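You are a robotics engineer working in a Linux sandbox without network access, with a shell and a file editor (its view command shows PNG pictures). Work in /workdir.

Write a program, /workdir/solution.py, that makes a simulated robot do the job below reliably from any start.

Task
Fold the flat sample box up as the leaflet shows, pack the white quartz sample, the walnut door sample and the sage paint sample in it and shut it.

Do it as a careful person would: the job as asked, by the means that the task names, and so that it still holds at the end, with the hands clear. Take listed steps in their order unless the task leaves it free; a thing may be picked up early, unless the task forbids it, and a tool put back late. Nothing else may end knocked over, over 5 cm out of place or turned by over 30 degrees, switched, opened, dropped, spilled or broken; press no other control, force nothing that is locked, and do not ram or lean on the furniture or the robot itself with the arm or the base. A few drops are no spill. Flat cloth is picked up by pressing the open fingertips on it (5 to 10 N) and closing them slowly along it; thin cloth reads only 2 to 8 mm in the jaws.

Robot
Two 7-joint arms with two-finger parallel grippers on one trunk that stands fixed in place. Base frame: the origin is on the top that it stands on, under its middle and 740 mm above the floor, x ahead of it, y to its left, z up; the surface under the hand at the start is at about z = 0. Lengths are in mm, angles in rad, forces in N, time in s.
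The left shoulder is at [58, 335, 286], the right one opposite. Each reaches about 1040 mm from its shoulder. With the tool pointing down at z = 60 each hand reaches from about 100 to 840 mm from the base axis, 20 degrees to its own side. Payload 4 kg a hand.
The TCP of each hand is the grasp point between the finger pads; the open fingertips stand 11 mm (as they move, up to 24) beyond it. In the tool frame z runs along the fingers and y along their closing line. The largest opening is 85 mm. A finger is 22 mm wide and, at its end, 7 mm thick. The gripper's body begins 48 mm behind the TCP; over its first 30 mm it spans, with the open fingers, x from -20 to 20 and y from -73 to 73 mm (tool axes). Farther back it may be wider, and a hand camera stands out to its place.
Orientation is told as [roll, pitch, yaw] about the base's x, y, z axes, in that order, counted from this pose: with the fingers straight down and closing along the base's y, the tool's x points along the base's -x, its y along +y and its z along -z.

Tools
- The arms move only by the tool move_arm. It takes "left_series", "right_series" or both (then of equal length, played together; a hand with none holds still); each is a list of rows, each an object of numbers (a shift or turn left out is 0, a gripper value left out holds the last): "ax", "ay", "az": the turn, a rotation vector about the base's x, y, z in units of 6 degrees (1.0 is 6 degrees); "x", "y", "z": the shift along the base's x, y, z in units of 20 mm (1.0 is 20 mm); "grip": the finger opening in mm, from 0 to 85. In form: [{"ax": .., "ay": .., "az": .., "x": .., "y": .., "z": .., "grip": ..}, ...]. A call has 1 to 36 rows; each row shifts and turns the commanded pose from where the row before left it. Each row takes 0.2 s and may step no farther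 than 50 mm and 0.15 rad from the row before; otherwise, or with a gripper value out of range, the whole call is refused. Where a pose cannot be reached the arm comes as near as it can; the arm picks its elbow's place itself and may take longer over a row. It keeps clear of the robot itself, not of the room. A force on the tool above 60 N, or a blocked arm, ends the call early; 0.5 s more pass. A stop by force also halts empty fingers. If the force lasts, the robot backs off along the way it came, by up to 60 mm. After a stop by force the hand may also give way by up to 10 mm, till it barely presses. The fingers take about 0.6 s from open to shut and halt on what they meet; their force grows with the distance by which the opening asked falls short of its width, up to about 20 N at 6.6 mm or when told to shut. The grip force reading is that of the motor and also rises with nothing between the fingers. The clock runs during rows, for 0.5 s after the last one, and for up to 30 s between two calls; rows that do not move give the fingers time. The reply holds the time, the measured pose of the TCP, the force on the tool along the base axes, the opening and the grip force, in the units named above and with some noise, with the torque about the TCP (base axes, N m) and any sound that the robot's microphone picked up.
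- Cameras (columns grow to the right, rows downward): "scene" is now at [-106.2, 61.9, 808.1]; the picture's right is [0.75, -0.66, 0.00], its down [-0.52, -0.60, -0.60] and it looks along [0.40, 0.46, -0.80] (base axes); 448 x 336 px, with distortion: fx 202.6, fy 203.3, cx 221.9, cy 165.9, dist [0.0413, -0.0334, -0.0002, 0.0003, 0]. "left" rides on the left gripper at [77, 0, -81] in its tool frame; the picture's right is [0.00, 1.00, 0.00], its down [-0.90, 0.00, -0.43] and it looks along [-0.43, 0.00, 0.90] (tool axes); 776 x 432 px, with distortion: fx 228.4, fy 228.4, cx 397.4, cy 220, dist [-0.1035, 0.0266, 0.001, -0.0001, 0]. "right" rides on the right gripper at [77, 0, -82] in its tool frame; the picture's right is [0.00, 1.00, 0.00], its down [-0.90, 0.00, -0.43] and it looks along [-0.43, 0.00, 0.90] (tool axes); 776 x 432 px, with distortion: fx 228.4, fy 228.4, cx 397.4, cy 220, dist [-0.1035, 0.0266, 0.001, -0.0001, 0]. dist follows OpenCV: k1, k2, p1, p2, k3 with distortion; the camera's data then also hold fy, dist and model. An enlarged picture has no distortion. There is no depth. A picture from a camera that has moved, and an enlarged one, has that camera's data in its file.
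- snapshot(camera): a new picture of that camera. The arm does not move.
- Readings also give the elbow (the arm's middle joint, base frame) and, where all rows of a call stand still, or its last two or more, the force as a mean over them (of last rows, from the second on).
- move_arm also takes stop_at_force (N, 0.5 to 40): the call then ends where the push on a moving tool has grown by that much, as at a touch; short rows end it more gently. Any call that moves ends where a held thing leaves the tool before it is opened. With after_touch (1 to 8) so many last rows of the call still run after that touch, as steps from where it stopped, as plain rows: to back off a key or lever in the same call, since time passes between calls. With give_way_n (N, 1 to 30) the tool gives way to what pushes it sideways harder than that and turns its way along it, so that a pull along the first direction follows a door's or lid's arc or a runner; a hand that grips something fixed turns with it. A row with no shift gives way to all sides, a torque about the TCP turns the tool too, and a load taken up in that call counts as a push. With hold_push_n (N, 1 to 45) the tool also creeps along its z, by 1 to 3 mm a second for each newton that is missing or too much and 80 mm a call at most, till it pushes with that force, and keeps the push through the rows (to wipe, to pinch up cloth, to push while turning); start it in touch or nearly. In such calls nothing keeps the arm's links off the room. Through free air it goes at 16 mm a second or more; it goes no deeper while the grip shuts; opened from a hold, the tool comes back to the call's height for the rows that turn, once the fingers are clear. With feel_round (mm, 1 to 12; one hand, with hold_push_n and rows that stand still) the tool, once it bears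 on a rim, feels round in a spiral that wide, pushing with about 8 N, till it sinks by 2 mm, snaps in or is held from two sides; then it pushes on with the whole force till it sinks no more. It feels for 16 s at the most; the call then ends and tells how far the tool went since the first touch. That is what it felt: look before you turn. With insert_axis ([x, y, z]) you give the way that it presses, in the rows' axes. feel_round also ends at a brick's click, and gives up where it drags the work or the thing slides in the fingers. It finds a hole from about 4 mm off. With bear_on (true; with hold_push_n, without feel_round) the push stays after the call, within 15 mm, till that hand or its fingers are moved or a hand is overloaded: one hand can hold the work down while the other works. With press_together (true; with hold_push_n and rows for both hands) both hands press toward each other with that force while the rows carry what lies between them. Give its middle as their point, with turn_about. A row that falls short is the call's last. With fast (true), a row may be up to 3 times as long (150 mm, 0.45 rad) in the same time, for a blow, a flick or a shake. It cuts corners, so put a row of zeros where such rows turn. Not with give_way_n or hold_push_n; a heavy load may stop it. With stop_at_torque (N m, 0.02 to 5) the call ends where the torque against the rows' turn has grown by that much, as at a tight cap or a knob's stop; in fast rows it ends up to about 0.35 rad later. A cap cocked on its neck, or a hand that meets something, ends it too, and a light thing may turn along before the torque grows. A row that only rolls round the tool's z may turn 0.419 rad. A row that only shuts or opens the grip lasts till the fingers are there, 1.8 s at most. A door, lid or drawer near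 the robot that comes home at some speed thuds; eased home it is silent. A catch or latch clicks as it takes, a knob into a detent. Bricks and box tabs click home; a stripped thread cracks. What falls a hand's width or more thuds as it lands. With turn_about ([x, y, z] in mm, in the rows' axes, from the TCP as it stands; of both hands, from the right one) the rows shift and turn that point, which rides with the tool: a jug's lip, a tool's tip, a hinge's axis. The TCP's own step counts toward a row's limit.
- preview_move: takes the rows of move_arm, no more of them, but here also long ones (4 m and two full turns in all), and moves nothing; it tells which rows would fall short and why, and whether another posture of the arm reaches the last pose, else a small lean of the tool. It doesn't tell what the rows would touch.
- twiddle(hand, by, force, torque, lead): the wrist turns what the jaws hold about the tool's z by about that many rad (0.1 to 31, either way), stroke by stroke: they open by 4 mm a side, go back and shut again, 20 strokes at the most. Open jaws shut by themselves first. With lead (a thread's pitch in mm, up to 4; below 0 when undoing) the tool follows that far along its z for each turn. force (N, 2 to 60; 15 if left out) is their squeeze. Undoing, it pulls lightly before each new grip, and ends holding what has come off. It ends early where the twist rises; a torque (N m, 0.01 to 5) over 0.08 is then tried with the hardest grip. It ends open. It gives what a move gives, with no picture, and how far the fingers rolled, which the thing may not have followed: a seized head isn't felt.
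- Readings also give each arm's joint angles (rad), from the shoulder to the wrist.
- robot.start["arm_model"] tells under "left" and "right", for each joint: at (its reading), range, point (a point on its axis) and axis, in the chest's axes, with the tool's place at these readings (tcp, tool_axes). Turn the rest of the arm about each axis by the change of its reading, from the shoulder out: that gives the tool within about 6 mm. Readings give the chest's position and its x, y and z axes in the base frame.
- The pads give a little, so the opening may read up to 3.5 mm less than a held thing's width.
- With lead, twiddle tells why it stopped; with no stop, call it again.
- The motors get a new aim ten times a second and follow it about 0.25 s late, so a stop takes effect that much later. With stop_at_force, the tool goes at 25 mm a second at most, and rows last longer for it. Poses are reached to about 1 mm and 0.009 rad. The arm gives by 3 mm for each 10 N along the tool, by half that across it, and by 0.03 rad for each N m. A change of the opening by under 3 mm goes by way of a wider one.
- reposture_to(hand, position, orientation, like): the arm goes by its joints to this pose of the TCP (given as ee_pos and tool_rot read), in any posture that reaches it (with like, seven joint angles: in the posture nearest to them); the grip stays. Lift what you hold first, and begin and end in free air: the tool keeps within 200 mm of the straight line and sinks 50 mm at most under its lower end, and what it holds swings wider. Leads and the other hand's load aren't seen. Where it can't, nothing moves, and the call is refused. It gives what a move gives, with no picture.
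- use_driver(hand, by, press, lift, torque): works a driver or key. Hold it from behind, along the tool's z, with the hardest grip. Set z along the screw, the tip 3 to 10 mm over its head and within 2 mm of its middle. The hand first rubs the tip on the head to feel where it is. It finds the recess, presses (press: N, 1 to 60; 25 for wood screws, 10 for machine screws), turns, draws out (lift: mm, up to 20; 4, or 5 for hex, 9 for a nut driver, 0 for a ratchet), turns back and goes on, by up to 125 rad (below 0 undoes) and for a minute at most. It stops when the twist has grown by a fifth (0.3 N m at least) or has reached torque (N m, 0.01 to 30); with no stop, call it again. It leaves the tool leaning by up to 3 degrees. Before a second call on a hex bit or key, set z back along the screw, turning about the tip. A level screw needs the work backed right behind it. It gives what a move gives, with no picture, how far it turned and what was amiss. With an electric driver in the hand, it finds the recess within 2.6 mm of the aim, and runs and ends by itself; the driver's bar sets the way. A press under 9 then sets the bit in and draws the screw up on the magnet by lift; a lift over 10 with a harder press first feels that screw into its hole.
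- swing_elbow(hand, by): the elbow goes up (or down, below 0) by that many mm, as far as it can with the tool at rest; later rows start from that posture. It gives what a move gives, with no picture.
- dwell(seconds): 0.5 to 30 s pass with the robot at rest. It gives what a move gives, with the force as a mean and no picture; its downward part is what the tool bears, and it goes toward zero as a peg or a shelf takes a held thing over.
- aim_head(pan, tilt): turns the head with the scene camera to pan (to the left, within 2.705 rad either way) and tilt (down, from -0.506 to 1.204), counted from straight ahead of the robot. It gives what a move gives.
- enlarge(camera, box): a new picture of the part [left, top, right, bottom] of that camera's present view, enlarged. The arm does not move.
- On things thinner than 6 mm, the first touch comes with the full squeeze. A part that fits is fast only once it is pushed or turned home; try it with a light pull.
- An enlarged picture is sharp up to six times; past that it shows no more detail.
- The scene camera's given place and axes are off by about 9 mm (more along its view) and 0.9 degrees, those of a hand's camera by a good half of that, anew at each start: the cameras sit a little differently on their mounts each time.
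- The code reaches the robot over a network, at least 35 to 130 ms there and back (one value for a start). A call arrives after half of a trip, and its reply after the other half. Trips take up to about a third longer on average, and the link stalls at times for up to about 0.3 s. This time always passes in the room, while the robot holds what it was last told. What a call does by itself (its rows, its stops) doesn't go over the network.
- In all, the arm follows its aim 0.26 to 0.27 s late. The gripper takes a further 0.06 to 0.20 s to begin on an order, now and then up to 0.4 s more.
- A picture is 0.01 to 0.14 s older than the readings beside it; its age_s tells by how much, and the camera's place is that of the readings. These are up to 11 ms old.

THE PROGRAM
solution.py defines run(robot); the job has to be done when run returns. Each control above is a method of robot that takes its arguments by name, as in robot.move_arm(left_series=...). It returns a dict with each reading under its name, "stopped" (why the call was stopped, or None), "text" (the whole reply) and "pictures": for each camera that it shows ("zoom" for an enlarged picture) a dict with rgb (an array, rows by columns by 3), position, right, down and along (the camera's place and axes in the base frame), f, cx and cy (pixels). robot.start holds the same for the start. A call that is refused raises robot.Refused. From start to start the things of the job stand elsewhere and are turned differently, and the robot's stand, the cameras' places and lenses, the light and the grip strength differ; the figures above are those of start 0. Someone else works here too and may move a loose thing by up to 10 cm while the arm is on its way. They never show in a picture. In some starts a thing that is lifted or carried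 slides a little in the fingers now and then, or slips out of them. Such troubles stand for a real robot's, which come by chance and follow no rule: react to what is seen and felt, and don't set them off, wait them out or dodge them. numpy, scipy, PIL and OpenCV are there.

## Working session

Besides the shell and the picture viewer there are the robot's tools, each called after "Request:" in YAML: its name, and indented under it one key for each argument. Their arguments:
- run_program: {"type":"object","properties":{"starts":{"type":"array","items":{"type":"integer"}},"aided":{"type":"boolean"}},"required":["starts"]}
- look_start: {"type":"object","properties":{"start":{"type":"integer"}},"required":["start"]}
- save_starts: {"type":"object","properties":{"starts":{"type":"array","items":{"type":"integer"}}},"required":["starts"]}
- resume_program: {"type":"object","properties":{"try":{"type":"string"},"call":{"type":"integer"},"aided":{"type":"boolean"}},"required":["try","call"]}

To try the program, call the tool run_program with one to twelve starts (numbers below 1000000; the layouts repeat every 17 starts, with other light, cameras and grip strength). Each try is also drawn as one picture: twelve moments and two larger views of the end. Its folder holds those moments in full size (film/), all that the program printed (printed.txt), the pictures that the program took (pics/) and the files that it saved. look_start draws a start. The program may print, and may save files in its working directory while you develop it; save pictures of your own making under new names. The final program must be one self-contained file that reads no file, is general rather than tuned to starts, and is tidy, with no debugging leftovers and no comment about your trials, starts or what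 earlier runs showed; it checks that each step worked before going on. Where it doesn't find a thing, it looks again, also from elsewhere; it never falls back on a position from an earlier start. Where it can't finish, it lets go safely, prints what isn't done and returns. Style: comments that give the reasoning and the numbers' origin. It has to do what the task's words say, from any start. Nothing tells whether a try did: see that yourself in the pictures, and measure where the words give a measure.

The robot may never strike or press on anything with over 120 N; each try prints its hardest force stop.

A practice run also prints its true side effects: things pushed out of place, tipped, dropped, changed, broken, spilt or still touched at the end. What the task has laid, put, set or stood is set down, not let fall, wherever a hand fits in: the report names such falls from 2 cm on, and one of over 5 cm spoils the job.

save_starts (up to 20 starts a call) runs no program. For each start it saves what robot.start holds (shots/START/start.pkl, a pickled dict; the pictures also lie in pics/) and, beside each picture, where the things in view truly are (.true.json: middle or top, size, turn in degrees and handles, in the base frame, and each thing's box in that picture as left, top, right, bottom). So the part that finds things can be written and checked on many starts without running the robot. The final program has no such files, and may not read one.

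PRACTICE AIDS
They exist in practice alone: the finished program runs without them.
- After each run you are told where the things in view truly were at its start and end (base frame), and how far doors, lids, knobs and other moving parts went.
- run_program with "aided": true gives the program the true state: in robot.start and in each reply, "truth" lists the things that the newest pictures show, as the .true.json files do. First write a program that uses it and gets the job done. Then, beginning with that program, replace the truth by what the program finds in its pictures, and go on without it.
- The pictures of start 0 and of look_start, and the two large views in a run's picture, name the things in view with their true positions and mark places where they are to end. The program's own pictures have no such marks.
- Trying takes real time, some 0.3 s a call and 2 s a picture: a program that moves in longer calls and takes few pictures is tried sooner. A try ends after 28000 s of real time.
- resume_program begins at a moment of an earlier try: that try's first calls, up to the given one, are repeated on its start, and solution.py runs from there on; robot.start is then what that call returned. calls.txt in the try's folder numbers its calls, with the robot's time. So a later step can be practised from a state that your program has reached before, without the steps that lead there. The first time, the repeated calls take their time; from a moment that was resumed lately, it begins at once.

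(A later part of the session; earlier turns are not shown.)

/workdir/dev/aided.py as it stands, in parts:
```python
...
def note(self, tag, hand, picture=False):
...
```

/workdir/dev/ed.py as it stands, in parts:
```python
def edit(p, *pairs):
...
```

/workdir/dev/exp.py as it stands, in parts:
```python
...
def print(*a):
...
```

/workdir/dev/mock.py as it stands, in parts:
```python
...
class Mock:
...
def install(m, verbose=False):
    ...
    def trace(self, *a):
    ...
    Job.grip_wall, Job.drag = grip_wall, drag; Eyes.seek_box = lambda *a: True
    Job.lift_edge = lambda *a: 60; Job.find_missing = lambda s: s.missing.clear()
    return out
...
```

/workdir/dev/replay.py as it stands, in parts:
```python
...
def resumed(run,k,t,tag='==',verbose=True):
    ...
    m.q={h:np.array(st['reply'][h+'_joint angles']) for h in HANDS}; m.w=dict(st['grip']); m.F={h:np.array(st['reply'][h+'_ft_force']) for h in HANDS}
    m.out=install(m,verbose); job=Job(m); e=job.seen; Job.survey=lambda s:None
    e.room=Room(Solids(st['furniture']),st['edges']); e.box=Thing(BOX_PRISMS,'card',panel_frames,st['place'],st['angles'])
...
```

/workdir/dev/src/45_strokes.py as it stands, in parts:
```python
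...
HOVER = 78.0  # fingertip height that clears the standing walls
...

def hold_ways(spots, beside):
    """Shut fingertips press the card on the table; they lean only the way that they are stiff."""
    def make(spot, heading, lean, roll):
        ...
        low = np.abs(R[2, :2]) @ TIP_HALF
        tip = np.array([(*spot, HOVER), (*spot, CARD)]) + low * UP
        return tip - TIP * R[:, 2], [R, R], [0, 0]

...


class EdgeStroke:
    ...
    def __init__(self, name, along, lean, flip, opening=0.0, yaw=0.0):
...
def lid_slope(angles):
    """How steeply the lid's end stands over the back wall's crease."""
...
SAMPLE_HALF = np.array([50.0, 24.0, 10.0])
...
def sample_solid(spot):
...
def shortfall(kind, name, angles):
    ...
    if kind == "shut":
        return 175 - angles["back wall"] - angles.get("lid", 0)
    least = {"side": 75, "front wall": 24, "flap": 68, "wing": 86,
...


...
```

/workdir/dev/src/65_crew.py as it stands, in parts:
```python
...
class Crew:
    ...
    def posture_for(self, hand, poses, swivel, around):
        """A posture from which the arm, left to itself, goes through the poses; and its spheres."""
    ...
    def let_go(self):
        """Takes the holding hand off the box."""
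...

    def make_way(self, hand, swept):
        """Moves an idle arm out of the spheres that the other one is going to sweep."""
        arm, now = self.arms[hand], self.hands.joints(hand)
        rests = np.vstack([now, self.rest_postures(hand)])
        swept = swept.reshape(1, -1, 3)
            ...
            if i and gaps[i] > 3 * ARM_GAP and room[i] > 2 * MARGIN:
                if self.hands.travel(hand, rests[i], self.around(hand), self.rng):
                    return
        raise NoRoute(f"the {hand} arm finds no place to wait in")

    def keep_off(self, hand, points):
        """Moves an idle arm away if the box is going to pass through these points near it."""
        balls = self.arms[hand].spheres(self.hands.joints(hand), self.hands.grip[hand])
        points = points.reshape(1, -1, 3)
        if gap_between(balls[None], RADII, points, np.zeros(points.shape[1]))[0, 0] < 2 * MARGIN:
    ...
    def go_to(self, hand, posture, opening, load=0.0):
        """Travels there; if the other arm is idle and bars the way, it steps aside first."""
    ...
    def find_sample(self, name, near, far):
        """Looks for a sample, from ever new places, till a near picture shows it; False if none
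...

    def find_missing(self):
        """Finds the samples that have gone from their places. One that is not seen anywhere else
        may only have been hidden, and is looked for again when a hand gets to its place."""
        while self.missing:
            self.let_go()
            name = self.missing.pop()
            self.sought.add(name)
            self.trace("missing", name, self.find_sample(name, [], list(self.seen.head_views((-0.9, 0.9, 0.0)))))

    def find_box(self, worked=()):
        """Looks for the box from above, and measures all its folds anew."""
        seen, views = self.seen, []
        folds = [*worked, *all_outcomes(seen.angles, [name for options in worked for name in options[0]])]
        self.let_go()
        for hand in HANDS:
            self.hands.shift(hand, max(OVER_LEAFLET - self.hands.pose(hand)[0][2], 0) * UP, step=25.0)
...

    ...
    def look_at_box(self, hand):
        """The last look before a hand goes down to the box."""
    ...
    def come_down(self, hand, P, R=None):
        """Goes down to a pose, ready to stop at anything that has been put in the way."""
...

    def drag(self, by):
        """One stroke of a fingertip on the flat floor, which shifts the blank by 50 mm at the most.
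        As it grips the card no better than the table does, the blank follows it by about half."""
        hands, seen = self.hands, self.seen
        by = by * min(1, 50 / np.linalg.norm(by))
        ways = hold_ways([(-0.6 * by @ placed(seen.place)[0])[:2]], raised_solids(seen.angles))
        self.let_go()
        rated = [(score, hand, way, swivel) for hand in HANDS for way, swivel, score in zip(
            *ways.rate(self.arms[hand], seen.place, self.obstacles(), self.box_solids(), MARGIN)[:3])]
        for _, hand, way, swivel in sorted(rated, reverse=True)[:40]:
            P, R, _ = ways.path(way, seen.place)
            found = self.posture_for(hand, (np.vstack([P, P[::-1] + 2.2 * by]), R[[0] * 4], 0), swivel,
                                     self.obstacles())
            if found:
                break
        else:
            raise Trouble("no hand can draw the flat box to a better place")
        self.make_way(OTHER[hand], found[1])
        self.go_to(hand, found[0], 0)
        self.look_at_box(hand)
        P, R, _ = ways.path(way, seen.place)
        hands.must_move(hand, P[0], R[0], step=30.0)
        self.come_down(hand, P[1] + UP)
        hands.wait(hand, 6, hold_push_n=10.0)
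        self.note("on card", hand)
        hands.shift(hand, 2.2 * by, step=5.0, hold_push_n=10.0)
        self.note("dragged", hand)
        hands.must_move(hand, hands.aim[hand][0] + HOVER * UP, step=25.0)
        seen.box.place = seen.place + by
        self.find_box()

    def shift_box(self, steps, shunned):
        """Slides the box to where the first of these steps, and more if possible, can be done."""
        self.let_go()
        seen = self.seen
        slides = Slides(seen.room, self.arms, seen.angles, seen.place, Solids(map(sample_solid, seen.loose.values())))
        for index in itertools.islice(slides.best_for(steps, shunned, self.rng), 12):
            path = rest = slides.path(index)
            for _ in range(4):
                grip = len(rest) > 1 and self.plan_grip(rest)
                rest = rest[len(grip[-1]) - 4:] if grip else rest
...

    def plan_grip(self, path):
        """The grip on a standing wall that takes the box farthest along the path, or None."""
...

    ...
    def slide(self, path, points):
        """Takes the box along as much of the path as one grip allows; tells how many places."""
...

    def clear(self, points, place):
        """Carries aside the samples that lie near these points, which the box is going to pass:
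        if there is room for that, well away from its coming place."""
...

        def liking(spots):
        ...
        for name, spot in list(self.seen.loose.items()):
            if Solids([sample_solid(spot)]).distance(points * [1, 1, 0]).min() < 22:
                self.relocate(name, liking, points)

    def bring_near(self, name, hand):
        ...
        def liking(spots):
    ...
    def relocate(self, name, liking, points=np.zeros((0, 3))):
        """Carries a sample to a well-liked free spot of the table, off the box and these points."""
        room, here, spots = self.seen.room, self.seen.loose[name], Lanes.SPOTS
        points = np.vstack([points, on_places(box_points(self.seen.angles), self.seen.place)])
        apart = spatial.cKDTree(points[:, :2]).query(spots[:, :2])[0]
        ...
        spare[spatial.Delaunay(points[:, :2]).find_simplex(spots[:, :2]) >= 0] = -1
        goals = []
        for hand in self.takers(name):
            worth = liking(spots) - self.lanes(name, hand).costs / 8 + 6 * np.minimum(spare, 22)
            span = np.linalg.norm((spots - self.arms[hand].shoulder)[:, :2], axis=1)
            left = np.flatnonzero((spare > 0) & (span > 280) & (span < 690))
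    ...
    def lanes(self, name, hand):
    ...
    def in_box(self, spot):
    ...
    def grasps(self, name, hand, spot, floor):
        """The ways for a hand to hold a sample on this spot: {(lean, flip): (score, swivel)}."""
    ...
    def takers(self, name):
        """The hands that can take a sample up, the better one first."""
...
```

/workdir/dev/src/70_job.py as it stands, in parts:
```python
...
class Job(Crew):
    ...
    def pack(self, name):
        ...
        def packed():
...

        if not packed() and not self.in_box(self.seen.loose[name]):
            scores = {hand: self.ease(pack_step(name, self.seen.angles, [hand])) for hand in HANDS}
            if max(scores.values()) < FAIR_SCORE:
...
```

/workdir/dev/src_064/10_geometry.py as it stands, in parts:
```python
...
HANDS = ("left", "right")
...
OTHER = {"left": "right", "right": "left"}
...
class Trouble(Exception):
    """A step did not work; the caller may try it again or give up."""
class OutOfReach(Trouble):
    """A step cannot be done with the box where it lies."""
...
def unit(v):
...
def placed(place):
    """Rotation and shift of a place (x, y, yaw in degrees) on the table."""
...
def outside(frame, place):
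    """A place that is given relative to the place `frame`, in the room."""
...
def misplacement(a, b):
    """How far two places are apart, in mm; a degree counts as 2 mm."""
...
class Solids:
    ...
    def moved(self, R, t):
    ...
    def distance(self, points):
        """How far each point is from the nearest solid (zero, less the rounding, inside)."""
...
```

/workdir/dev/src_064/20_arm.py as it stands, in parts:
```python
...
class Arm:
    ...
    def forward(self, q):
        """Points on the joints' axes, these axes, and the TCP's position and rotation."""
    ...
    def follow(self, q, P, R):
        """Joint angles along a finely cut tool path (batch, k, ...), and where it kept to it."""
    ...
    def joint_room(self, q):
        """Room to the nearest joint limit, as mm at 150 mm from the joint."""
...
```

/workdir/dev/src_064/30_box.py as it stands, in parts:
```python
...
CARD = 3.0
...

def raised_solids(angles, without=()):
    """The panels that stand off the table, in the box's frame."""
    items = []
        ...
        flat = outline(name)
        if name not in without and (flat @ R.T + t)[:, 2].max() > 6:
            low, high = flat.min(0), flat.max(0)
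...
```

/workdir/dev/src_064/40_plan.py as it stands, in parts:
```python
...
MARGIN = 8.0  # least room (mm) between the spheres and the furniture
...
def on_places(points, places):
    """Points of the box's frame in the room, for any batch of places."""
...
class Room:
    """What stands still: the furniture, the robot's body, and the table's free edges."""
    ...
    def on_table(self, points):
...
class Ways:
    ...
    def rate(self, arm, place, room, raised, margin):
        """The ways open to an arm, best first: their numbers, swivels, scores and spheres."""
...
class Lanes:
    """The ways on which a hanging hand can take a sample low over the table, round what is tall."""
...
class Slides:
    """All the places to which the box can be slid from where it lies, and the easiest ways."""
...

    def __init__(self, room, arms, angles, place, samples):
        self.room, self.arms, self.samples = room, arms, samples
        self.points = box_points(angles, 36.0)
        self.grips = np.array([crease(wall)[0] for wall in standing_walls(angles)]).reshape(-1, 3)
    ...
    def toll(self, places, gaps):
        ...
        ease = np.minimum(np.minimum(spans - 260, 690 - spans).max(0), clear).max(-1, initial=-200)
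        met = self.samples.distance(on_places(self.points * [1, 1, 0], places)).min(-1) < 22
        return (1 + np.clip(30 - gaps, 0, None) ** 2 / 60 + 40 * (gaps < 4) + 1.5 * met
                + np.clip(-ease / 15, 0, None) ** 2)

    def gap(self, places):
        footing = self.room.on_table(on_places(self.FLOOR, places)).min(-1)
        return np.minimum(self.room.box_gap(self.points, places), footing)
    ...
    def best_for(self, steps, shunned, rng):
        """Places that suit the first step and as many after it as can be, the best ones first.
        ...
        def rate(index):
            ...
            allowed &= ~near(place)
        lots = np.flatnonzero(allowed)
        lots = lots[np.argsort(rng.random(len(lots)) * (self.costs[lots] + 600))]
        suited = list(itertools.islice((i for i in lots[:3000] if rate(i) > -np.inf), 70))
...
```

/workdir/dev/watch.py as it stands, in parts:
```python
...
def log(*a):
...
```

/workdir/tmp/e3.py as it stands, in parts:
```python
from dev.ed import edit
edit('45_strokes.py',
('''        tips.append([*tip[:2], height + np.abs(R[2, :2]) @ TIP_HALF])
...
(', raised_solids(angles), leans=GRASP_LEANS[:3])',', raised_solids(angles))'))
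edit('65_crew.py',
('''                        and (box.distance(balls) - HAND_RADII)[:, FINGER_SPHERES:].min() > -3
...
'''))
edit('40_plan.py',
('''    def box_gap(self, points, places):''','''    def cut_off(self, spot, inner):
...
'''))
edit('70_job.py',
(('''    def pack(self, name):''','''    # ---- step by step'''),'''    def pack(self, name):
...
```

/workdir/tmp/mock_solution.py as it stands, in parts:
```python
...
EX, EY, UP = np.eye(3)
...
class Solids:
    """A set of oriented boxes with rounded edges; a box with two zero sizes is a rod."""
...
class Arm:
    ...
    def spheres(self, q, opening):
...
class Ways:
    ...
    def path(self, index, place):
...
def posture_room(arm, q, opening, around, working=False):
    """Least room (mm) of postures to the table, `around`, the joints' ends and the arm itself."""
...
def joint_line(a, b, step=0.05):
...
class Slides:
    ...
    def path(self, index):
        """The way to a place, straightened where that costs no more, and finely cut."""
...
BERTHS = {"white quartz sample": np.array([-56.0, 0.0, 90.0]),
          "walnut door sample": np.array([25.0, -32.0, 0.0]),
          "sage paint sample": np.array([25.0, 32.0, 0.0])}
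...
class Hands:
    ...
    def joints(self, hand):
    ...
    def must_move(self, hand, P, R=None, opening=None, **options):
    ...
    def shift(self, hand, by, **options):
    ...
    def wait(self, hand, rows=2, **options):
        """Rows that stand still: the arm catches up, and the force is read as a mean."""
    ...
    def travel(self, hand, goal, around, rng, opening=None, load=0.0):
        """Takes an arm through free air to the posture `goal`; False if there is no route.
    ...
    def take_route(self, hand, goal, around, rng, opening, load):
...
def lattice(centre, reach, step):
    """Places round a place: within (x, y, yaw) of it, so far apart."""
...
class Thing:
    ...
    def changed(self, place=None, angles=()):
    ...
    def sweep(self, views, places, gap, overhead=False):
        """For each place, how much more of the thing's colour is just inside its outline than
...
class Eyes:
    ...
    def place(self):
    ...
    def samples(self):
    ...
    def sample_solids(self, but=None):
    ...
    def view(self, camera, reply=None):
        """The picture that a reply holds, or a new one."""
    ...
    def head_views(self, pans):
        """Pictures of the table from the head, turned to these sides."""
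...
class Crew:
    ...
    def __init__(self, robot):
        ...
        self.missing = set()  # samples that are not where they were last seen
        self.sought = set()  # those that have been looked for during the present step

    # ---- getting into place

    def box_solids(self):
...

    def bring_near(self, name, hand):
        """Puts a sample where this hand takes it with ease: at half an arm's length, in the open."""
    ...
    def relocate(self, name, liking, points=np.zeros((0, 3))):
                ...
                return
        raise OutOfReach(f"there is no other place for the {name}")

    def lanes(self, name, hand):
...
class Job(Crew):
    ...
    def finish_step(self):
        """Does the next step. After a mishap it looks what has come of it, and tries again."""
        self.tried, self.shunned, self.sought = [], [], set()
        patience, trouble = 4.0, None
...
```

```bash
cd /workdir; cat > /tmp/d2.py <<'E'
import sys; sys.path.insert(0,'/workdir/dev')
from replay import *
m,job=resumed('067',66,765,'TROUBLE'); e=job.seen; h=job.hands
arm=job.arms['left']; q=h.joints('left'); _,_,P,R=arm.forward(q)
Ps=P+np.linspace(0,300,16)[:,None]*UP
qs=arm.follow(q,Ps,np.broadcast_to(R,(16,3,3)))[0]
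print('all  ',posture_room(arm,qs,0,job.around('left')))
print('still',posture_room(arm,qs,0,job.obstacles()+job.box_solids()))
print('none',posture_room(arm,qs,0,Solids()))
print('joint',arm.joint_room(qs))
for goal in job.rest_postures('left')[::3]:
    pass
goal=np.array([-0.8,-0.4,0,1.8,0,1.5,-0.4])
print(posture_room(arm,joint_line(q,goal),0,job.around('left')))
for berth in (0,25,50):
    try: print(h.take_route('left',goal,job.obstacles()+job.box_solids(),job.rng,None,0)); break
    except Exception as x: print(x)
E
dev/py /tmp/d2.py; cat dev/src/20_arm.py
```

```text
all   [24.4 21.6 19.6 18.2 15.4 13.1 11.5 10.5  9.9  9.7  9.6  9.7  9.9 10.1 10.3 10.4]
still [24.8 24.7 24.6 24.5 24.5 24.4 24.4 24.4 24.4 24.4 24.4 24.4 24.4 24.4 24.4 24.4]
none [36.4 39.5 43.2 47.3 52.  57.  62.6 68.5 74.8 81.4 85.2 75.8 66.6 57.5 48.4 39.5]
joint [36.4 39.5 43.2 47.3 52.  57.  62.6 68.5 74.8 81.4 85.2 75.8 66.6 57.5 48.4 39.5]
[24.4 22.5 20.8 19.5 17.5 14.6 12.4 10.9 10.1 10.  10.7 12.2 14.3 17.1 20.5 24.5 24.6 24.7]
True


# --------------------------------------------------------------------------- the arms

TIP = 24.0  # the shut fingertips stand this far beyond the TCP
TIP_HALF = np.array([11.0, 7.0])  # half sizes of the shut pair of fingertips, tool x and y

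# Spheres round the hand, measured in pictures of it: x, y when shut, y when open, z, radius
# (tool frame). The first FINGER_SPHERES are the fingers' ends, which are meant to touch things.
HAND_SPHERES = np.array(
    [(0, s * shut, s * wide, z, r) for shut, wide, z, r in
     [(1, 47, 14, 10), (2, 50, 0, 12), (14, 52, -20, 16), (30, 58, -40, 19), (43, 57, -59, 20),
      (24, 52, -78, 22)] for s in (-1, 1)]
    + [(0, 0, 0, -66, 24), (0, 0, 0, -110, 40), (0, 0, 0, -150, 44), (84, 0, 0, -97, 24),
       (54, 0, 0, -100, 22), (-36, 0, 0, -104, 26), (54, 24, 24, -155, 28),
       (54, -24, -24, -155, 28), (0, 0, 0, -200, 42), (0, 0, 0, -255, 44), (0, 0, 0, -309, 52)],
    float)
FINGER_SPHERES = 4
# Spheres along the forearm (wrist to elbow) and the upper arm (elbow to shoulder).
FOREARM = np.array([0.2, 0.4, 0.6, 0.8, 1.0])
UPPER_ARM = np.array([0.17, 0.34, 0.51, 0.68])
HAND_RADII = HAND_SPHERES[:, 4]
LINK_RADII = np.array([44, 44, 46, 50, 62, 54, 52, 52, 54], float)
RADII = np.r_[HAND_RADII, LINK_RADII]

# How far the joints give (mm per N and square mm of lever), measured by pressing on a table, and
# how far the tool does (mm per N). The robot calls an arm blocked once its joints give by 27 mm.
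JOINT_GIVE = np.array([1.13] * 4 + [1.43] * 3) * 1e-6
TOOL_GIVE = np.array([0.15, 0.15, 0.3])
MOST_GIVE = 23.0


def tip_reach(opening):
    """How far the fingertips stand beyond the TCP: they swing on links 57.5 mm long."""
    return np.sqrt(57.5 ** 2 - (np.asarray(opening) / 2 - 5.5) ** 2) - 33.2


def hand_spheres(P, R, opening):
    """Middles of the hand's spheres for TCP poses of any batch shape."""
    share = np.broadcast_to(np.asarray(opening, float) / 85.0, P.shape[:-1])[..., None]
    x, shut, wide, z = HAND_SPHERES[:, :4].T
    shorter = (TIP - tip_reach(85.0 * share)) * (z > -10)
    local = np.stack([x + 0 * share, shut + (wide - shut) * share, z - shorter], -1)
    return P[..., None, :] + local @ np.swapaxes(R, -1, -2)


class Arm:
    """Kinematics of one arm, from the model that the robot reports; all of it takes batches."""

    def __init__(self, start, hand):
        model = start["arm_model"][hand]
        chest = np.array(start["chest position"], float)
        points = np.vstack([model["point"], model["tcp"]]) + chest
        axes, tool = np.array(model["axis"], float), np.array(model["tool_axes"], float).T
        for i in range(6, -1, -1):  # undo the joints: the arm then points straight up
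            back = turn(axes[i], -np.degrees(model["at"][i]))
            points[i + 1:] = points[i] + (points[i + 1:] - points[i]) @ back.T
            axes[i + 1:] = axes[i + 1:] @ back.T
            tool = back @ tool
        self.foot, self.offsets, self.tool = points[0], np.diff(points, axis=0), tool
        self.signs = np.sign(axes.sum(1))  # the joints turn about z and y by turns
        self.limits = np.array(model["range"], float)
        self.shoulder = np.array([points[0, 0], points[0, 1], points[1, 2]])
        self.upper, self.fore, self.hand = np.diff(points[[1, 3, 5, 7], 2])

    def forward(self, q):
        """Points on the joints' axes, these axes, and the TCP's position and rotation."""
        q = np.asarray(q, float) * self.signs
        X, Y, Z = (np.broadcast_to(e, q.shape[:-1] + (3,)) for e in np.eye(3))
        at, points, axes = self.foot + 0 * X, [], []
        for i in range(7):
            c, s = np.cos(q[..., i, None]), np.sin(q[..., i, None])
            points.append(at)
            axes.append((Y if i % 2 else Z) * self.signs[i])
            if i % 2:
                X, Z = c * X - s * Z, s * X + c * Z
            else:
                X, Y = c * X + s * Y, c * Y - s * X
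            at = at + X * self.offsets[i, 0] + Y * self.offsets[i, 1] + Z * self.offsets[i, 2]
        return np.stack(points, -2), np.stack(axes, -2), at, np.stack([X, Y, Z], -1) @ self.tool

    def step(self, q, P, R):
        """One least-motion step toward a pose, which is how the robot picks its elbow's place."""
        points, axes, at, rot = self.forward(q)
        J = np.concatenate([np.cross(axes, at[..., None, :] - points) / 1000, axes], -1)
        twist = 0.5 * np.cross(rot, np.broadcast_to(R, rot.shape), axis=-2).sum(-1)
        error = np.concatenate([(P - at) / 1000, twist], -1)
        gain = np.linalg.solve(np.swapaxes(J, -1, -2) @ J + 2e-5 * np.eye(6), error[..., None])
        return q + np.clip((J @ gain)[..., 0], -0.4, 0.4), np.abs(error).max(-1)

    def follow(self, q, P, R):
        """Joint angles along a finely cut tool path (batch, k, ...), and where it kept to it."""
        path, kept = [], []
        for k in range(P.shape[-2]):
            for _ in range(3):
                q, error = self.step(q, P[..., k, :], R[..., k, :, :])
            path.append(q)
            kept.append(error < 0.004)
        return np.stack(path, -2), np.stack(kept, -1)

    def elbow(self, P, R, swivel):
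        """Wrist, elbow, and the room (mm) left to the limits of the elbow and wrist joints."""
        wrist = P - self.hand * R[..., 2]
        span = np.linalg.norm(wrist - self.shoulder, axis=-1, keepdims=True)
        line = (wrist - self.shoulder) / span
        along = np.minimum((self.upper ** 2 - self.fore ** 2 + span ** 2) / (2 * span), self.upper)
        high = unit(UP - line * line[..., 2:])
        aside = np.cos(swivel) * high + np.sin(swivel) * np.cross(line, high)
        elbow = self.shoulder + along * line + np.sqrt(np.maximum(
            self.upper ** 2 - along ** 2, 0)) * aside
        bend = np.arccos(np.clip((unit(wrist - elbow) * R[..., 2]).sum(-1), -1, 1))
        span = span[..., 0]
        # The folded elbow holds the wrist 243 mm from the shoulder, the straight one 735 mm.
        room = np.minimum(np.minimum(span - 243, 722 - span), (self.limits[5, 1] - bend) * 150)
        return wrist, elbow, room

    def postures(self, P, R, swivel):
        """The two sets of joint angles (wrist flipped or not) for one pose and elbow place."""
        wrist, elbow, _ = self.elbow(P, R, swivel)
        upper, fore = unit(elbow - self.shoulder), unit(wrist - elbow)
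        a1, a2 = np.arctan2(upper[1], upper[0]), np.arccos(upper[2])
        if upper[:2] @ (wrist - self.shoulder)[:2] < 0:  # the upper arm leans back
            a1, a2 = a1 + np.pi, -a2
        F = Rotation.from_euler("ZY", [a1, a2]).as_matrix()
        f = F.T @ fore
        a3, a4 = np.arctan2(f[1], f[0]), np.arccos(np.clip(f[2], -1, 1))
        M = (F @ Rotation.from_euler("ZY", [a3, a4]).as_matrix()).T @ R @ self.tool.T
        a5, a6 = np.arctan2(M[1, 2], M[0, 2]), np.arccos(np.clip(M[2, 2], -1, 1))
        a7 = np.arctan2(M[2, 1], -M[2, 0])
        q = np.array([[a1, a2, a3, a4, a5, a6, a7], [a1, a2, a3, a4, a5 + np.pi, -a6, a7 + np.pi]])
        q = wrap(q * self.signs, 2 * np.pi)
        for _ in range(5):  # takes up the links' small sideways offsets
            q, _ = self.step(q, P, R)
        return q

    def link_spheres(self, wrist, elbow):
        wrist, elbow = wrist[..., None, :], elbow[..., None, :]
        return np.concatenate([wrist + FOREARM[:, None] * (elbow - wrist),
                               elbow + UPPER_ARM[:, None] * (self.shoulder - elbow)], -2)

    def spheres(self, q, opening):
        points, _, P, R = self.forward(q)
        links = self.link_spheres(points[..., 5, :], points[..., 3, :])
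        return np.concatenate([hand_spheres(P, R, opening), links], -2)

    def give(self, q):
        """The matrices that turn a force on the TCP into its shift: of the joints, and in all."""
        points, axes, at, rot = self.forward(q)
        J = np.cross(axes, at - points)
        joints = J.T @ (JOINT_GIVE[:, None] * J)
        return joints, joints + rot @ np.diag(TOOL_GIVE) @ rot.T

    def bearable(self, P):
        """Roughly the most that the arm can press down with there: the shoulder and elbow give."""
        levers = ((P - self.shoulder)[..., :2] ** 2).sum(-1) + 350 ** 2
        return MOST_GIVE / (JOINT_GIVE[0] * levers)

    def joint_room(self, q):
        """Room to the nearest joint limit, as mm at 150 mm from the joint."""
        return 150 * np.minimum(q - self.limits[:, 0], self.limits[:, 1] - q).min(-1)
```

```bash
cd /workdir; rm -rf dev/src_067; cp -r dev/src dev/src_067; cat dev/src/10_geometry.py | sed -n 1,116p; cat > /tmp/e1.py <<'E'
from dev.ed import edit
edit('30_box.py',
 ('''def raised_solids(angles, without=()):
    """The panels that stand off the table, in the box's frame."""''',
  '''def raised_solids(angles, without=(), above=6.0):
    """The panels that stand off the table by more than `above`, in the box's frame."""'''),
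 ('[:, 2].max() > 6:', '[:, 2].max() > above:'))
edit('45_strokes.py',
 ('''def hold_ways(spots, beside):
    """Shut fingertips press the card on the table; they lean only the way that they are stiff."""''',
  '''def hold_ways(spots, beside, height=CARD):
    """Shut fingertips press on something flat; they lean only the way that they are stiff."""'''),
 ('(*spot, CARD)]) + low', '(*spot, height)]) + low'),
 ('return 175 - angles', 'return 170 - angles'))
edit('40_plan.py',
 ('''    def __init__(self, room, arms, angles, place, samples):
        self.room, self.arms, self.samples = room, arms, samples
''','''    def __init__(self, room, arms, angles, place, samples, pinned):
        """`samples` can be carried out of the way; the box has to go round and leave `pinned` ones."""
        self.room = room = Room(room.furniture + pinned, room.edges)
        self.arms, self.samples, self.pinned = arms, samples, pinned
'''),
 ('''        lots = np.flatnonzero(allowed)
''','''        for part in np.array_split(np.flatnonzero(allowed), 20):
            allowed[part] = self.outline_gap(self.pinned, self.places[part]) > 80
        lots = np.flatnonzero(allowed)
'''),
 ('''        met = self.samples.distance(on_places(self.points * [1, 1, 0], places)).min(-1) < 22
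''','''        met = self.outline_gap(self.samples, places) < 22
'''),
 ('''    def gap(self, places):
''','''    def outline_gap(self, solids, places):
        return solids.distance(on_places(self.points * [1, 1, 0], places)).min(-1)

    def gap(self, places):
'''))
edit('65_crew.py',
 ('''    def make_way(self, hand, swept):
        """Moves an idle arm out of the spheres that the other one is going to sweep."""
        arm, now = self.arms[hand], self.hands.joints(hand)
''','''    def make_way(self, hand, swept, may_ask=True):
        """Moves an idle arm out of the spheres that the other one is going to sweep. If it is
        hemmed in by that very arm, this has to step aside first."""
        arm, now = self.arms[hand], self.hands.joints(hand)
        may_ask &= OTHER[hand] not in (self.holder, self.carrier)
'''),
 ('''                if self.hands.travel(hand, rests[i], self.around(hand), self.rng):
                    return
''','''                if self.hands.travel(hand, rests[i], self.around(hand), self.rng):
                    return
                if may_ask:
                    way_out = arm.spheres(joint_line(now, rests[i]), self.hands.grip[hand])
                    with contextlib.suppress(NoRoute):
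                        self.make_way(OTHER[hand], way_out, False)
                    return self.make_way(hand, swept, False)
'''),
 (('    def find_missing(self):', '    def find_box('),
  '''    def find_missing(self):
        """Finds the samples that have gone from their places. One that is not seen anywhere else
        may only have been hidden, and is looked for again when a hand gets to its place. If that
        fails too, the one place left is under the raised lid."""
        seen = self.seen
        while self.missing:
            self.let_go()
            name = self.missing.pop()
            found = self.find_sample(name, [], list(seen.head_views((-0.9, 0.9, 0.0))))
            self.trace("missing", name, found)
            if not found and name in self.sought and lid_slope(seen.angles) > 20:
                seen.loose[name], seen.heights[name] = outside(seen.place, np.array([-200.0, 0, 90])), 0.0
            self.sought.add(name)

'''),
 (('    def drag(self, by):', '    def plan_grip('),
  '''    def drag(self, by):
        """One stroke of a fingertip on the flat floor, which shifts the blank by 50 mm at the most.
        As it grips the card no better than the table does, the blank follows it by about half."""
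        seen = self.seen
        by = by * min(1, 50 / np.linalg.norm(by))
        ways = hold_ways([(-0.6 * by @ placed(seen.place)[0])[:2]], raised_solids(seen.angles))
        hand, way = self.reach_to_rub(ways, seen.place, 2.2 * by, self.obstacles())
        self.look_at_box(hand)
        self.rub(hand, ways.path(way, seen.place), 2.2 * by)
        seen.box.place = seen.place + by
        self.find_box()

    def reach_to_rub(self, ways, place, stroke, still):
        """Brings a hand over the thing in this place, ready for a stroke of its fingertip; tells
        which hand, and in which of these ways."""
        self.let_go()
        rated = [(score, hand, way, swivel) for hand in HANDS for way, swivel, score in zip(
            *ways.rate(self.arms[hand], place, still, self.box_solids(), MARGIN)[:3])]
        for _, hand, way, swivel in sorted(rated, reverse=True)[:40]:
            P, R, _ = ways.path(way, place)
            found = self.posture_for(hand, (np.vstack([P, P[::-1] + stroke]), R[[0] * 4], 0), swivel, still)
            if found:
                self.make_way(OTHER[hand], found[1])
                self.go_to(hand, found[0], 0)
                return hand, way
        raise OutOfReach("no fingertip can get at it")

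    def rub(self, hand, poses, stroke):
        hands, (P, R, _) = self.hands, poses
        push = {"hold_push_n": 10.0, "insert_axis": [0, 0, -1]}
        hands.must_move(hand, P[0], R[0], step=30.0)
        self.come_down(hand, P[1] + UP)
        hands.wait(hand, 6, **push)
        self.note("on it", hand)
        hands.shift(hand, stroke, step=5.0, **push)
        self.note("dragged", hand)
        hands.must_move(hand, hands.aim[hand][0] + HOVER * UP, step=25.0)

    def shift_box(self, steps, shunned):
        """Slides the box to where the first of these steps, and more if possible, can be done."""
        self.let_go()
        seen = self.seen
        pinned = [name for name in list(seen.loose) if not self.in_box(seen.loose[name]) and not self.coax(name)]
        slides = Slides(seen.room, self.arms, seen.angles, seen.place, seen.sample_solids(),
                        Solids(sample_solid(seen.loose[name]) for name in pinned))
        for index in itertools.islice(slides.best_for(steps, shunned, self.rng), 12):
            path = rest = slides.path(index)
            for _ in range(4):
                grip = len(rest) > 1 and self.plan_grip(rest)
                rest = rest[len(grip[-1]) - 4:] if grip else rest
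            self.trace("slide", path[0], path[-1], len(path), len(rest))
            if len(rest) == 1:
                break
        else:
            raise Trouble("there is no place on the table where the arms can get at it")
        self.clear(on_places(slides.points, path), path[-1], pinned)
        while len(path) > 1:
            path = path[self.slide(path, slides.points):]

'''),
 ('''    def clear(self, points, place):
''','''    def clear(self, points, place, but=()):
'''),
 ('''            if Solids([sample_solid(spot)]).distance(points * [1, 1, 0]).min() < 22:
                self.relocate(name, liking, points)
''','''            if name not in but and Solids([sample_solid(spot)]).distance(points * [1, 1, 0]).min() < 22:
                self.relocate(name, liking, points)

    def coax(self, name):
        """Sees to it that a hand can take a sample; False if there is no way. One that lies too
        near to something else for the jaws is drawn out by a fingertip on its top."""
        seen = self.seen
        body = lattice(np.zeros(3), (50, 24, 0), (25, 24, 1)) + 18 * UP

        def handy(spot):
            gaps = around.distance(on_places(body, np.linspace(seen.loose[name], spot, 9))).min(-1)
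            return (gaps.min() > min(gaps[0] - 1.5, 18) and seen.room.on_table(spot) > 50
                    and any(score > 14 for hand in HANDS for score, _
                            in self.grasps(name, hand, spot, seen.heights[name]).values()))

        for _ in range(6):
            here = seen.loose[name]
            if self.takers(name):
                return True
            around = self.obstacles(name) + raised_solids(seen.angles, above=0).moved(*placed(seen.place))
            spots = sorted(lattice(here, (120, 120, 0), (15, 15, 1)), key=lambda spot: misplacement(spot, here))
            goal = next(filter(handy, spots), None)
            self.trace("coax", name, here, goal)
            if goal is None:
                break
            stroke = goal - here + 10 * unit(goal - here)
            ways = hold_ways([(0, 0)], Solids(), seen.heights[name] + 2 * SAMPLE_HALF[2])
            try:
                hand, way = self.reach_to_rub(ways, here, stroke, self.obstacles(name) + self.box_solids())
            except OutOfReach:
                break
            seen.follow_sample(name, [seen.view(hand)])
            if misplacement(seen.loose[name], here) < 12:
                self.missing.add(name)
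                self.rub(hand, ways.path(way, seen.loose[name]), stroke)
                seen.loose[name] = goal
                self.find_missing()
        return False
'''),
 ('''        room, here, spots = self.seen.room, self.seen.loose[name], Lanes.SPOTS
''','''        self.coax(name)
        room, here, spots = self.seen.room, self.seen.loose[name], Lanes.SPOTS
'''),
 ('''        goals = []
        for hand in self.takers(name):
            worth = liking(spots) - self.lanes(name, hand).costs / 8 + 6 * np.minimum(spare, 22)
''','''        goals, openness = [], np.minimum(room.solids.distance(spots + 100 * UP), 170)
        for hand in self.takers(name):
            worth = liking(spots) - self.lanes(name, hand).costs / 8 + 6 * np.minimum(spare, 22) + openness / 2
'''))
edit('70_job.py',
 ('''        if not packed() and not self.in_box(self.seen.loose[name]):
''','''        if not self.coax(name) and not self.in_box(self.seen.loose[name]):
            raise OutOfReach("no hand can get at it")
        if not packed() and not self.in_box(self.seen.loose[name]):
'''))
E
dev/py /tmp/e1.py; grep -n "^import\|^from" dev/src/*.py
```

```text
import itertools
import re

import cv2
import numpy as np
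from scipy import ndimage, optimize, sparse, spatial
from scipy.sparse import csgraph
from scipy.spatial.transform import Rotation

HANDS = ("left", "right")
CAMERAS = ("scene",) + HANDS
OTHER = {"left": "right", "right": "left"}
EX, EY, UP = np.eye(3)
TOOL_DOWN = np.diag([-1.0, 1.0, -1.0])  # the tool's axes where tool_rot reads zero


class Trouble(Exception):
    """A step did not work; the caller may try it again or give up."""


class OutOfReach(Trouble):
    """A step cannot be done with the box where it lies."""


class NoRoute(OutOfReach):
    """An arm cannot get to a posture from where it is."""


class Moved(Trouble):
    """A thing is not where it was when the hand set out for it."""


# --------------------------------------------------------------------------- geometry

def unit(v):
    return v / np.maximum(np.linalg.norm(v, axis=-1, keepdims=True), 1e-9)


def turn(axis, degrees):
    """Rotation matrices about one axis, by one angle or by an array of them."""
    x, y, z = np.asarray(axis, float) / np.linalg.norm(axis)
    cross = np.array([[0, -z, y], [z, 0, -x], [-y, x, 0]])
    angle = np.radians(np.asarray(degrees, float))[..., None, None]
    return np.eye(3) + np.sin(angle) * cross + (1 - np.cos(angle)) * (cross @ cross)


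def rotvec(R):
    return Rotation.from_matrix(R.reshape(-1, 3, 3)).as_rotvec().reshape(R.shape[:-2] + (3,))


def tool_axes(z, y):
    """The tool's rotation with the fingers along z, closing as nearly along y as can be."""
    z = unit(np.asarray(z, float))
    y = unit(y - z * (z @ y))
    return np.column_stack([np.cross(y, z), y, z])


def wrap(degrees, period=360.0):
    return (degrees + period / 2) % period - period / 2


def placed(place):
    """Rotation and shift of a place (x, y, yaw in degrees) on the table."""
    place = np.asarray(place, float)
    return turn(UP, place[..., 2]), place * [1.0, 1.0, 0.0]


def outside(frame, place):
    """A place that is given relative to the place `frame`, in the room."""
    return placed(frame)[0] @ place + frame


def inside(frame, place):
    return placed(frame)[0].T @ (place - frame)


def misplacement(a, b):
    """How far two places are apart, in mm; a degree counts as 2 mm."""
    return np.hypot(np.linalg.norm((a - b)[:2]), 2 * wrap((a - b)[2]))


class Solids:
    """A set of oriented boxes with rounded edges; a box with two zero sizes is a rod."""

    def __init__(self, items=()):
        self.items = list(items)  # each: middle, axes (columns), half sizes, rounding

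    def __add__(self, other):
        return Solids(self.items + other.items)

    def moved(self, R, t):
        return Solids((R @ c + t, R @ A, h, r) for c, A, h, r in self.items)

    def distance(self, points):
        """How far each point is from the nearest solid (zero, less the rounding, inside)."""
        flat = np.ascontiguousarray(points.reshape(-1, 3).T, np.float32)
        best = np.full(flat.shape[1], 1e4, np.float32)
        for c, A, half, rounding in self.items:
            q = np.abs(np.float32(A.T) @ flat - np.float32(A.T @ c)[:, None])
            q = np.maximum(q - np.float32(half)[:, None], 0)
            np.minimum(best, np.sqrt((q * q).sum(0)) - rounding, out=best)
        return best.reshape(points.shape[:-1])


def solid(middle, half, axes=np.eye(3), rounding=0.0):
    return np.asarray(middle, float), axes, np.asarray(half, float), rounding


def gap_between(a, radii_a, b, radii_b):
    """Smallest gap between sphere sets a (n, s, 3) and b (m, t, 3), as an n by m table."""
    fa, fb = np.float32(a.reshape(-1, 3)), np.float32(np.swapaxes(b, 0, 1))
    own, best = (fa * fa).sum(1), np.full((len(b), len(fa)), 1e4, np.float32)
    for centres, radius in zip(fb, np.float32(radii_b)):
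        squared = centres @ (-2 * fa.T) + own + (centres * centres).sum(1)[:, None]
        np.minimum(best, np.sqrt(np.abs(squared)) - radius, out=best)
    return (best.reshape(len(b), len(a), -1) - np.float32(radii_a)).min(2).T
dev/src/10_geometry.py:1:import itertools
dev/src/10_geometry.py:2:import re
dev/src/10_geometry.py:4:import cv2
dev/src/10_geometry.py:5:import numpy as np
dev/src/10_geometry.py:6:from scipy import ndimage, optimize, sparse, spatial
dev/src/10_geometry.py:7:from scipy.sparse import csgraph
dev/src/10_geometry.py:8:from scipy.spatial.transform import Rotation
```

```bash
cd /workdir; cat > /tmp/e2.py <<'E'
from dev.ed import edit
edit('10_geometry.py',('import itertools\n','import contextlib\nimport itertools\n'))
edit('65_crew.py',
 ('''        slides = Slides(seen.room, self.arms, seen.angles, seen.place, seen.sample_solids(),
                        Solids(sample_solid(seen.loose[name]) for name in pinned))
''','''        slides = Slides(seen.room, self.arms, seen.angles, seen.place,
                        *(Solids(sample_solid(seen.loose[name]) for name in names) for names in (seen.loose, pinned)))
'''),
 (('    def coax(self, name):', '    def bring_near('),
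 '''    def handy_spot(self, name):
        """The nearest spot to which a sample can be slid and on which a hand can take it, or None."""
        seen, here = self.seen, self.seen.loose[name]
        around = self.obstacles(name) + raised_solids(seen.angles, above=0).moved(*placed(seen.place))
        body = lattice(np.zeros(3), (50, 24, 0), (25, 24, 1)) + 18 * UP
        for spot in sorted(lattice(here, (120, 120, 0), (15, 15, 1)), key=lambda spot: misplacement(spot, here)):
            gaps = around.distance(on_places(body, np.linspace(here, spot, 9))).min(-1)
            if gaps.min() > min(gaps[0] - 1.5, 18) and seen.room.on_table(spot) > 50 and any(
                    score > 14 for hand in HANDS
                    for score, _ in self.grasps(name, hand, spot, seen.heights[name]).values()):
                return spot
        return None

    def coax(self, name):
        """Sees to it that a hand can take a sample; False if there is no way. One that lies too
        near to something else for the jaws is drawn out by a fingertip on its top."""
        seen = self.seen
        for _ in range(6):
            if self.takers(name):
                return True
            here, goal = seen.loose[name], self.handy_spot(name)
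            self.trace("coax", name, here, goal)
            if goal is None:
                break
            stroke = goal - here + 10 * unit(goal - here)
            ways = hold_ways([(0, 0)], Solids(), seen.heights[name] + 2 * SAMPLE_HALF[2])
            try:
                hand, way = self.reach_to_rub(ways, here, stroke, self.obstacles(name) + self.box_solids())
            except OutOfReach:
                break
            seen.follow_sample(name, [seen.view(hand)])
            if misplacement(seen.loose[name], here) < 12:
                self.missing.add(name)
                self.rub(hand, ways.path(way, seen.loose[name]), stroke)
                seen.loose[name] = goal
                self.find_missing()
        return False

'''))
E
dev/py /tmp/e2.py; cat dev/src/*.py dev/truthroom.py > tmp/mock_solution.py
sed -i 's/Job.lift_edge = lambda \*a: 60; Job.find_missing/Job.lift_edge = lambda *a: 60; Job.find_missing/' dev/mock.py
cat > /tmp/d3.py <<'E'
import sys; sys.path.insert(0,'/workdir/dev')
from replay import *
run,k,t=sys.argv[1],int(sys.argv[2]),float(sys.argv[3])
m,job=resumed(run,k,t,'TROUBLE'); t0=time.time()
print(job.seen.place, job.seen.loose)
try: job.fold_and_pack()
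except Trouble as e: print('GAVE UP',e)
print(*m.out, time.time()-t0)
E
(dev/py /tmp/d3.py 067 69 1253 > /tmp/o1.txt 2>&1 &  dev/py /tmp/d3.py 067 64 1118 > /tmp/o2.txt 2>&1; wait); dev/py /tmp/d3.py 067 66 765 > /tmp/o3.txt 2>&1; for f in /tmp/o[123].txt; do echo "--- $f"; grep -v "^look\|^score\|^sample\|^laid\|^in hand" $f | cut -c1-220 | tail -30; done
```

```text
--- /tmp/o1.txt
== shut lid
way left (0, 0, 1)
Traceback (most recent call last):
  File "/tmp/d3.py", line 6, in <module>
    try: job.fold_and_pack()
         ~~~~~~~~~~~~~~~~~^^
  File "/workdir/tmp/mock_solution.py", line 3306, in fold_and_pack
    self.finish_step()
    ~~~~~~~~~~~~~~~~^^
  File "/workdir/tmp/mock_solution.py", line 3289, in finish_step
    self.attempt()
    ~~~~~~~~~~~~^^
  File "/workdir/tmp/mock_solution.py", line 3255, in attempt
    self.look(None if kind == "shut" else hand, outcomes(kind, name, seen.angles))
    ~~~~~~~~~^^^^^^^^^^^^^^^^^^^^^^^^^^^^^^^^^^^^^^^^^^^^^^^^^^^^^^^^^^^^^^^^^^^^^
  File "/workdir/tmp/mock_solution.py", line 2420, in look
    view = seen.view(camera) if camera else self.view_of(
                                            ~~~~~~~~~~~~^
  File "/workdir/tmp/mock_solution.py", line 2358, in view_of
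    view = hand != self.holder and self.view_from_elsewhere(hand, points, earlier, distances)
                                   ~~~~~~~~~~~~~~~~~~~~~~~~^^^^^^^^^^^^^^^^^^^^^^^^^^^^^^^^^^
  File "/workdir/tmp/mock_solution.py", line 2286, in view_from_elsewhere
    lens, around = self.seen.lens(hand), self.around(hand)
                   ~~~~~~~~~~~~~~^^^^^^
  File "/workdir/tmp/mock_solution.py", line 1981, in lens
    return R.T @ (start["pictures"][hand]["position"] - P)
                  ~~~~~~~~~~~~~~~~~^^^^^^
KeyError: 'left'
--- /tmp/o2.txt
== shut lid
way left (0, 0, -1)
Traceback (most recent call last):
  File "/tmp/d3.py", line 6, in <module>
    try: job.fold_and_pack()
         ~~~~~~~~~~~~~~~~~^^
  File "/workdir/tmp/mock_solution.py", line 3306, in fold_and_pack
    self.finish_step()
    ~~~~~~~~~~~~~~~~^^
  File "/workdir/tmp/mock_solution.py", line 3289, in finish_step
    self.attempt()
    ~~~~~~~~~~~~^^
  File "/workdir/tmp/mock_solution.py", line 3255, in attempt
    self.look(None if kind == "shut" else hand, outcomes(kind, name, seen.angles))
    ~~~~~~~~~^^^^^^^^^^^^^^^^^^^^^^^^^^^^^^^^^^^^^^^^^^^^^^^^^^^^^^^^^^^^^^^^^^^^^
  File "/workdir/tmp/mock_solution.py", line 2420, in look
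    view = seen.view(camera) if camera else self.view_of(
                                            ~~~~~~~~~~~~^
  File "/workdir/tmp/mock_solution.py", line 2358, in view_of
    view = hand != self.holder and self.view_from_elsewhere(hand, points, earlier, distances)
                                   ~~~~~~~~~~~~~~~~~~~~~~~~^^^^^^^^^^^^^^^^^^^^^^^^^^^^^^^^^^
  File "/workdir/tmp/mock_solution.py", line 2286, in view_from_elsewhere
    lens, around = self.seen.lens(hand), self.around(hand)
                   ~~~~~~~~~~~~~~^^^^^^
  File "/workdir/tmp/mock_solution.py", line 1981, in lens
    return R.T @ (start["pictures"][hand]["position"] - P)
                  ~~~~~~~~~~~~~~~~~^^^^^^
KeyError: 'left'
--- /tmp/o3.txt
== shut lid
way left (0, 12, 1)
Traceback (most recent call last):
  File "/tmp/d3.py", line 6, in <module>
    try: job.fold_and_pack()
         ~~~~~~~~~~~~~~~~~^^
  File "/workdir/tmp/mock_solution.py", line 3306, in fold_and_pack
    self.finish_step()
    ~~~~~~~~~~~~~~~~^^
  File "/workdir/tmp/mock_solution.py", line 3289, in finish_step
    self.attempt()
    ~~~~~~~~~~~~^^
  File "/workdir/tmp/mock_solution.py", line 3255, in attempt
    self.look(None if kind == "shut" else hand, outcomes(kind, name, seen.angles))
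    ~~~~~~~~~^^^^^^^^^^^^^^^^^^^^^^^^^^^^^^^^^^^^^^^^^^^^^^^^^^^^^^^^^^^^^^^^^^^^^
  File "/workdir/tmp/mock_solution.py", line 2420, in look
    view = seen.view(camera) if camera else self.view_of(
                                            ~~~~~~~~~~~~^
  File "/workdir/tmp/mock_solution.py", line 2358, in view_of
    view = hand != self.holder and self.view_from_elsewhere(hand, points, earlier, distances)
                                   ~~~~~~~~~~~~~~~~~~~~~~~~^^^^^^^^^^^^^^^^^^^^^^^^^^^^^^^^^^
  File "/workdir/tmp/mock_solution.py", line 2286, in view_from_elsewhere
    lens, around = self.seen.lens(hand), self.around(hand)
                   ~~~~~~~~~~~~~~^^^^^^
  File "/workdir/tmp/mock_solution.py", line 1981, in lens
    return R.T @ (start["pictures"][hand]["position"] - P)
                  ~~~~~~~~~~~~~~~~~^^^^^^
KeyError: 'left'
```

```bash
cd /workdir; sed -i 's/    m.out=install(m,verbose); job=Job(m)/    Eyes.lens=lambda s,h: np.array([77.,0,-81]); m.out=install(m,verbose); job=Job(m)/' dev/replay.py; for f in /tmp/o[123].txt; do echo "--- $f"; grep -v "^look\|^score\|^sample\|^laid\|^in hand\|^ \|^way" $f | cut -c1-220 | head -30; done
```

```text
--- /tmp/o1.txt
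[297.3 294.5  64.9] {'walnut door sample': array([ 99.9, 171.8,  86.6]), 'sage paint sample': array([ -23.9, -198.6,  -64. ])}
== pack walnut door sample
coax walnut door sample [ 99.9 171.8  86.6] [ 69.9 186.8  86.6]
TROUBLE there is no other place for the walnut door sample
slide [297.3 294.5  64.9] [357.3 254.5  64.9] 6 1
== pack sage paint sample
== shut lid
Traceback (most recent call last):
KeyError: 'left'
--- /tmp/o2.txt
[332.2 373.8 -59.4] {'walnut door sample': array([766.5, 240.2,  38.7]), 'sage paint sample': array([660.2, 379.7,  22.7])}
== pack walnut door sample
coax walnut door sample [766.5 240.2  38.7] [751.5 270.2  38.7]
== pack sage paint sample
== shut lid
Traceback (most recent call last):
KeyError: 'left'
--- /tmp/o3.txt
[ 294.1  401.1 -112.3] {'white quartz sample': array([624.6, 674.7,  41.6]), 'walnut door sample': array([699.8, 574.1,  60.8]), 'sage paint sample': array([738.1, 433.9,  68. ])}
== seat front wall
== crease lid flap
slide [ 294.1  401.1 -112.3] [ 194.1  121.1 -112.3] 22 1
== crease left lid wing
TROUBLE the arms cannot get at it
slide [ 194.1  121.1 -112.3] [ 254.1  261.1 -119.8] 12 1
== crease right lid wing
== lift back wall
== upright back wall
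== pack white quartz sample
== pack walnut door sample
== pack sage paint sample
== shut lid
Traceback (most recent call last):
KeyError: 'left'
```

```bash
cd /workdir; cat > /tmp/e3.py <<'E'
from dev.ed import edit
edit('65_crew.py',
 ('''        pinned = [name for name in list(seen.loose) if not self.in_box(seen.loose[name]) and not self.coax(name)]
        slides = Slides(seen.room, self.arms, seen.angles, seen.place,
                        *(Solids(sample_solid(seen.loose[name]) for name in names) for names in (seen.loose, pinned)))
''','''        samples, pinned = (Solids(sample_solid(seen.loose[name]) for name in names)
                           for names in (seen.loose, self.pinned))
        slides = Slides(seen.room, self.arms, seen.angles, seen.place, samples, pinned)
'''),
 ('path[-1], pinned)','path[-1], self.pinned)'),
 ('''        self.sought = set()  # those that have been looked for during the present step
''','''        self.sought = set()  # those that have been looked for during the present step
        self.pinned = set()  # those that could not be carried off during it
'''),
 ('''        raise OutOfReach(f"there is no other place for the {name}")
''','''        self.pinned.add(name)
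        raise OutOfReach(f"the {name} cannot be carried off")
'''),
 ('''        """Sees to it that a hand can take a sample; False if there is no way. One that lies too
        near to something else for the jaws is drawn out by a fingertip on its top."""
''','''        """A sample that lies too near to something else for the jaws is drawn out, if that can
        be done, by a fingertip on its top."""
'''),
 ('''            if self.takers(name):
                return True
            here, goal = seen.loose[name], self.handy_spot(name)
            self.trace("coax", name, here, goal)
            if goal is None:
                break
''','''            here, goal = seen.loose[name], None if self.takers(name) else self.handy_spot(name)
            if goal is None:
                break
            self.trace("coax", name, here, goal)
'''),
 ('''                self.find_missing()
        return False
''','''                self.find_missing()
'''))
edit('70_job.py',
 ('''        if not self.coax(name) and not self.in_box(self.seen.loose[name]):
            raise OutOfReach("no hand can get at it")
''','''        self.coax(name)
'''),
 ('self.tried, self.shunned, self.sought = [], [], set()','self.tried, self.shunned, self.sought, self.pinned = [], [], set(), set()'))
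E
dev/py /tmp/e3.py; cat dev/src/*.py dev/truthroom.py > tmp/mock_solution.py
(dev/py /tmp/d3.py 067 69 1253 > /tmp/o1.txt 2>&1 &  dev/py /tmp/d3.py 067 64 1118 > /tmp/o2.txt 2>&1; wait);  for f in /tmp/o[12].txt; do echo "--- $f"; grep -v "^look\|^score\|^sample\|^laid\|^in hand\|^way" $f | cut -c1-220 | tail -30; done
cat > dev/x11.py <<'E'
def survey(self, _inner=Job.survey):
    _inner(self); seen = self.seen
    for name, lean in zip(list(BERTHS) * 2, (0, 38, 27, 38, 0, 14)):
        here = seen.loose[name]
        d = unit(np.array([400., 0, 0]) - here * [1, 1, 0]) * 35 * (1 if lean in (0, 38, 27) else -1)
        ways = hold_ways([(0, 0)], Solids(), 20.0)
        ways.cost = np.array([0. if c[2] == lean else 100. for c in ways.choices])
        try:
            hand, way = self.reach_to_rub(ways, here, d, self.obstacles(name) + self.box_solids())
            log('way', name, hand, ways.choices[way], 'stroke', d, 'seen', seen.follow_sample(name, [seen.view(hand)]), changed())
            self.missing.add(name)
            self.rub(hand, ways.path(way, seen.loose[name]), d)
            seen.loose[name] = here + d
            self.find_missing(); log('moved by', seen.loose[name] - here)
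        except Trouble as t: log('trouble', t); self.back_off()
    self.todo = []
Job.survey = survey
E
dev/build.sh dev/watch.py dev/x11.py
```

```text
--- /tmp/o1.txt
[297.3 294.5  64.9] {'walnut door sample': array([ 99.9, 171.8,  86.6]), 'sage paint sample': array([ -23.9, -198.6,  -64. ])}
== pack walnut door sample
coax walnut door sample [ 99.9 171.8  86.6] [ 69.9 186.8  86.6]
TROUBLE the walnut door sample cannot be carried off
slide [297.3 294.5  64.9] [357.3 234.5  57.4] 7 1
== pack sage paint sample
== shut lid
pa0 !!the walnut door sample cannot be carried off [357,234,57] (war) pa67 (sal) sh118l 13.567282676696777
--- /tmp/o2.txt
[332.2 373.8 -59.4] {'walnut door sample': array([766.5, 240.2,  38.7]), 'sage paint sample': array([660.2, 379.7,  22.7])}
== pack walnut door sample
coax walnut door sample [766.5 240.2  38.7] [751.5 270.2  38.7]
== pack sage paint sample
== shut lid
pa0 (wal) pa45 (sal) sh69l 1.646451473236084
```

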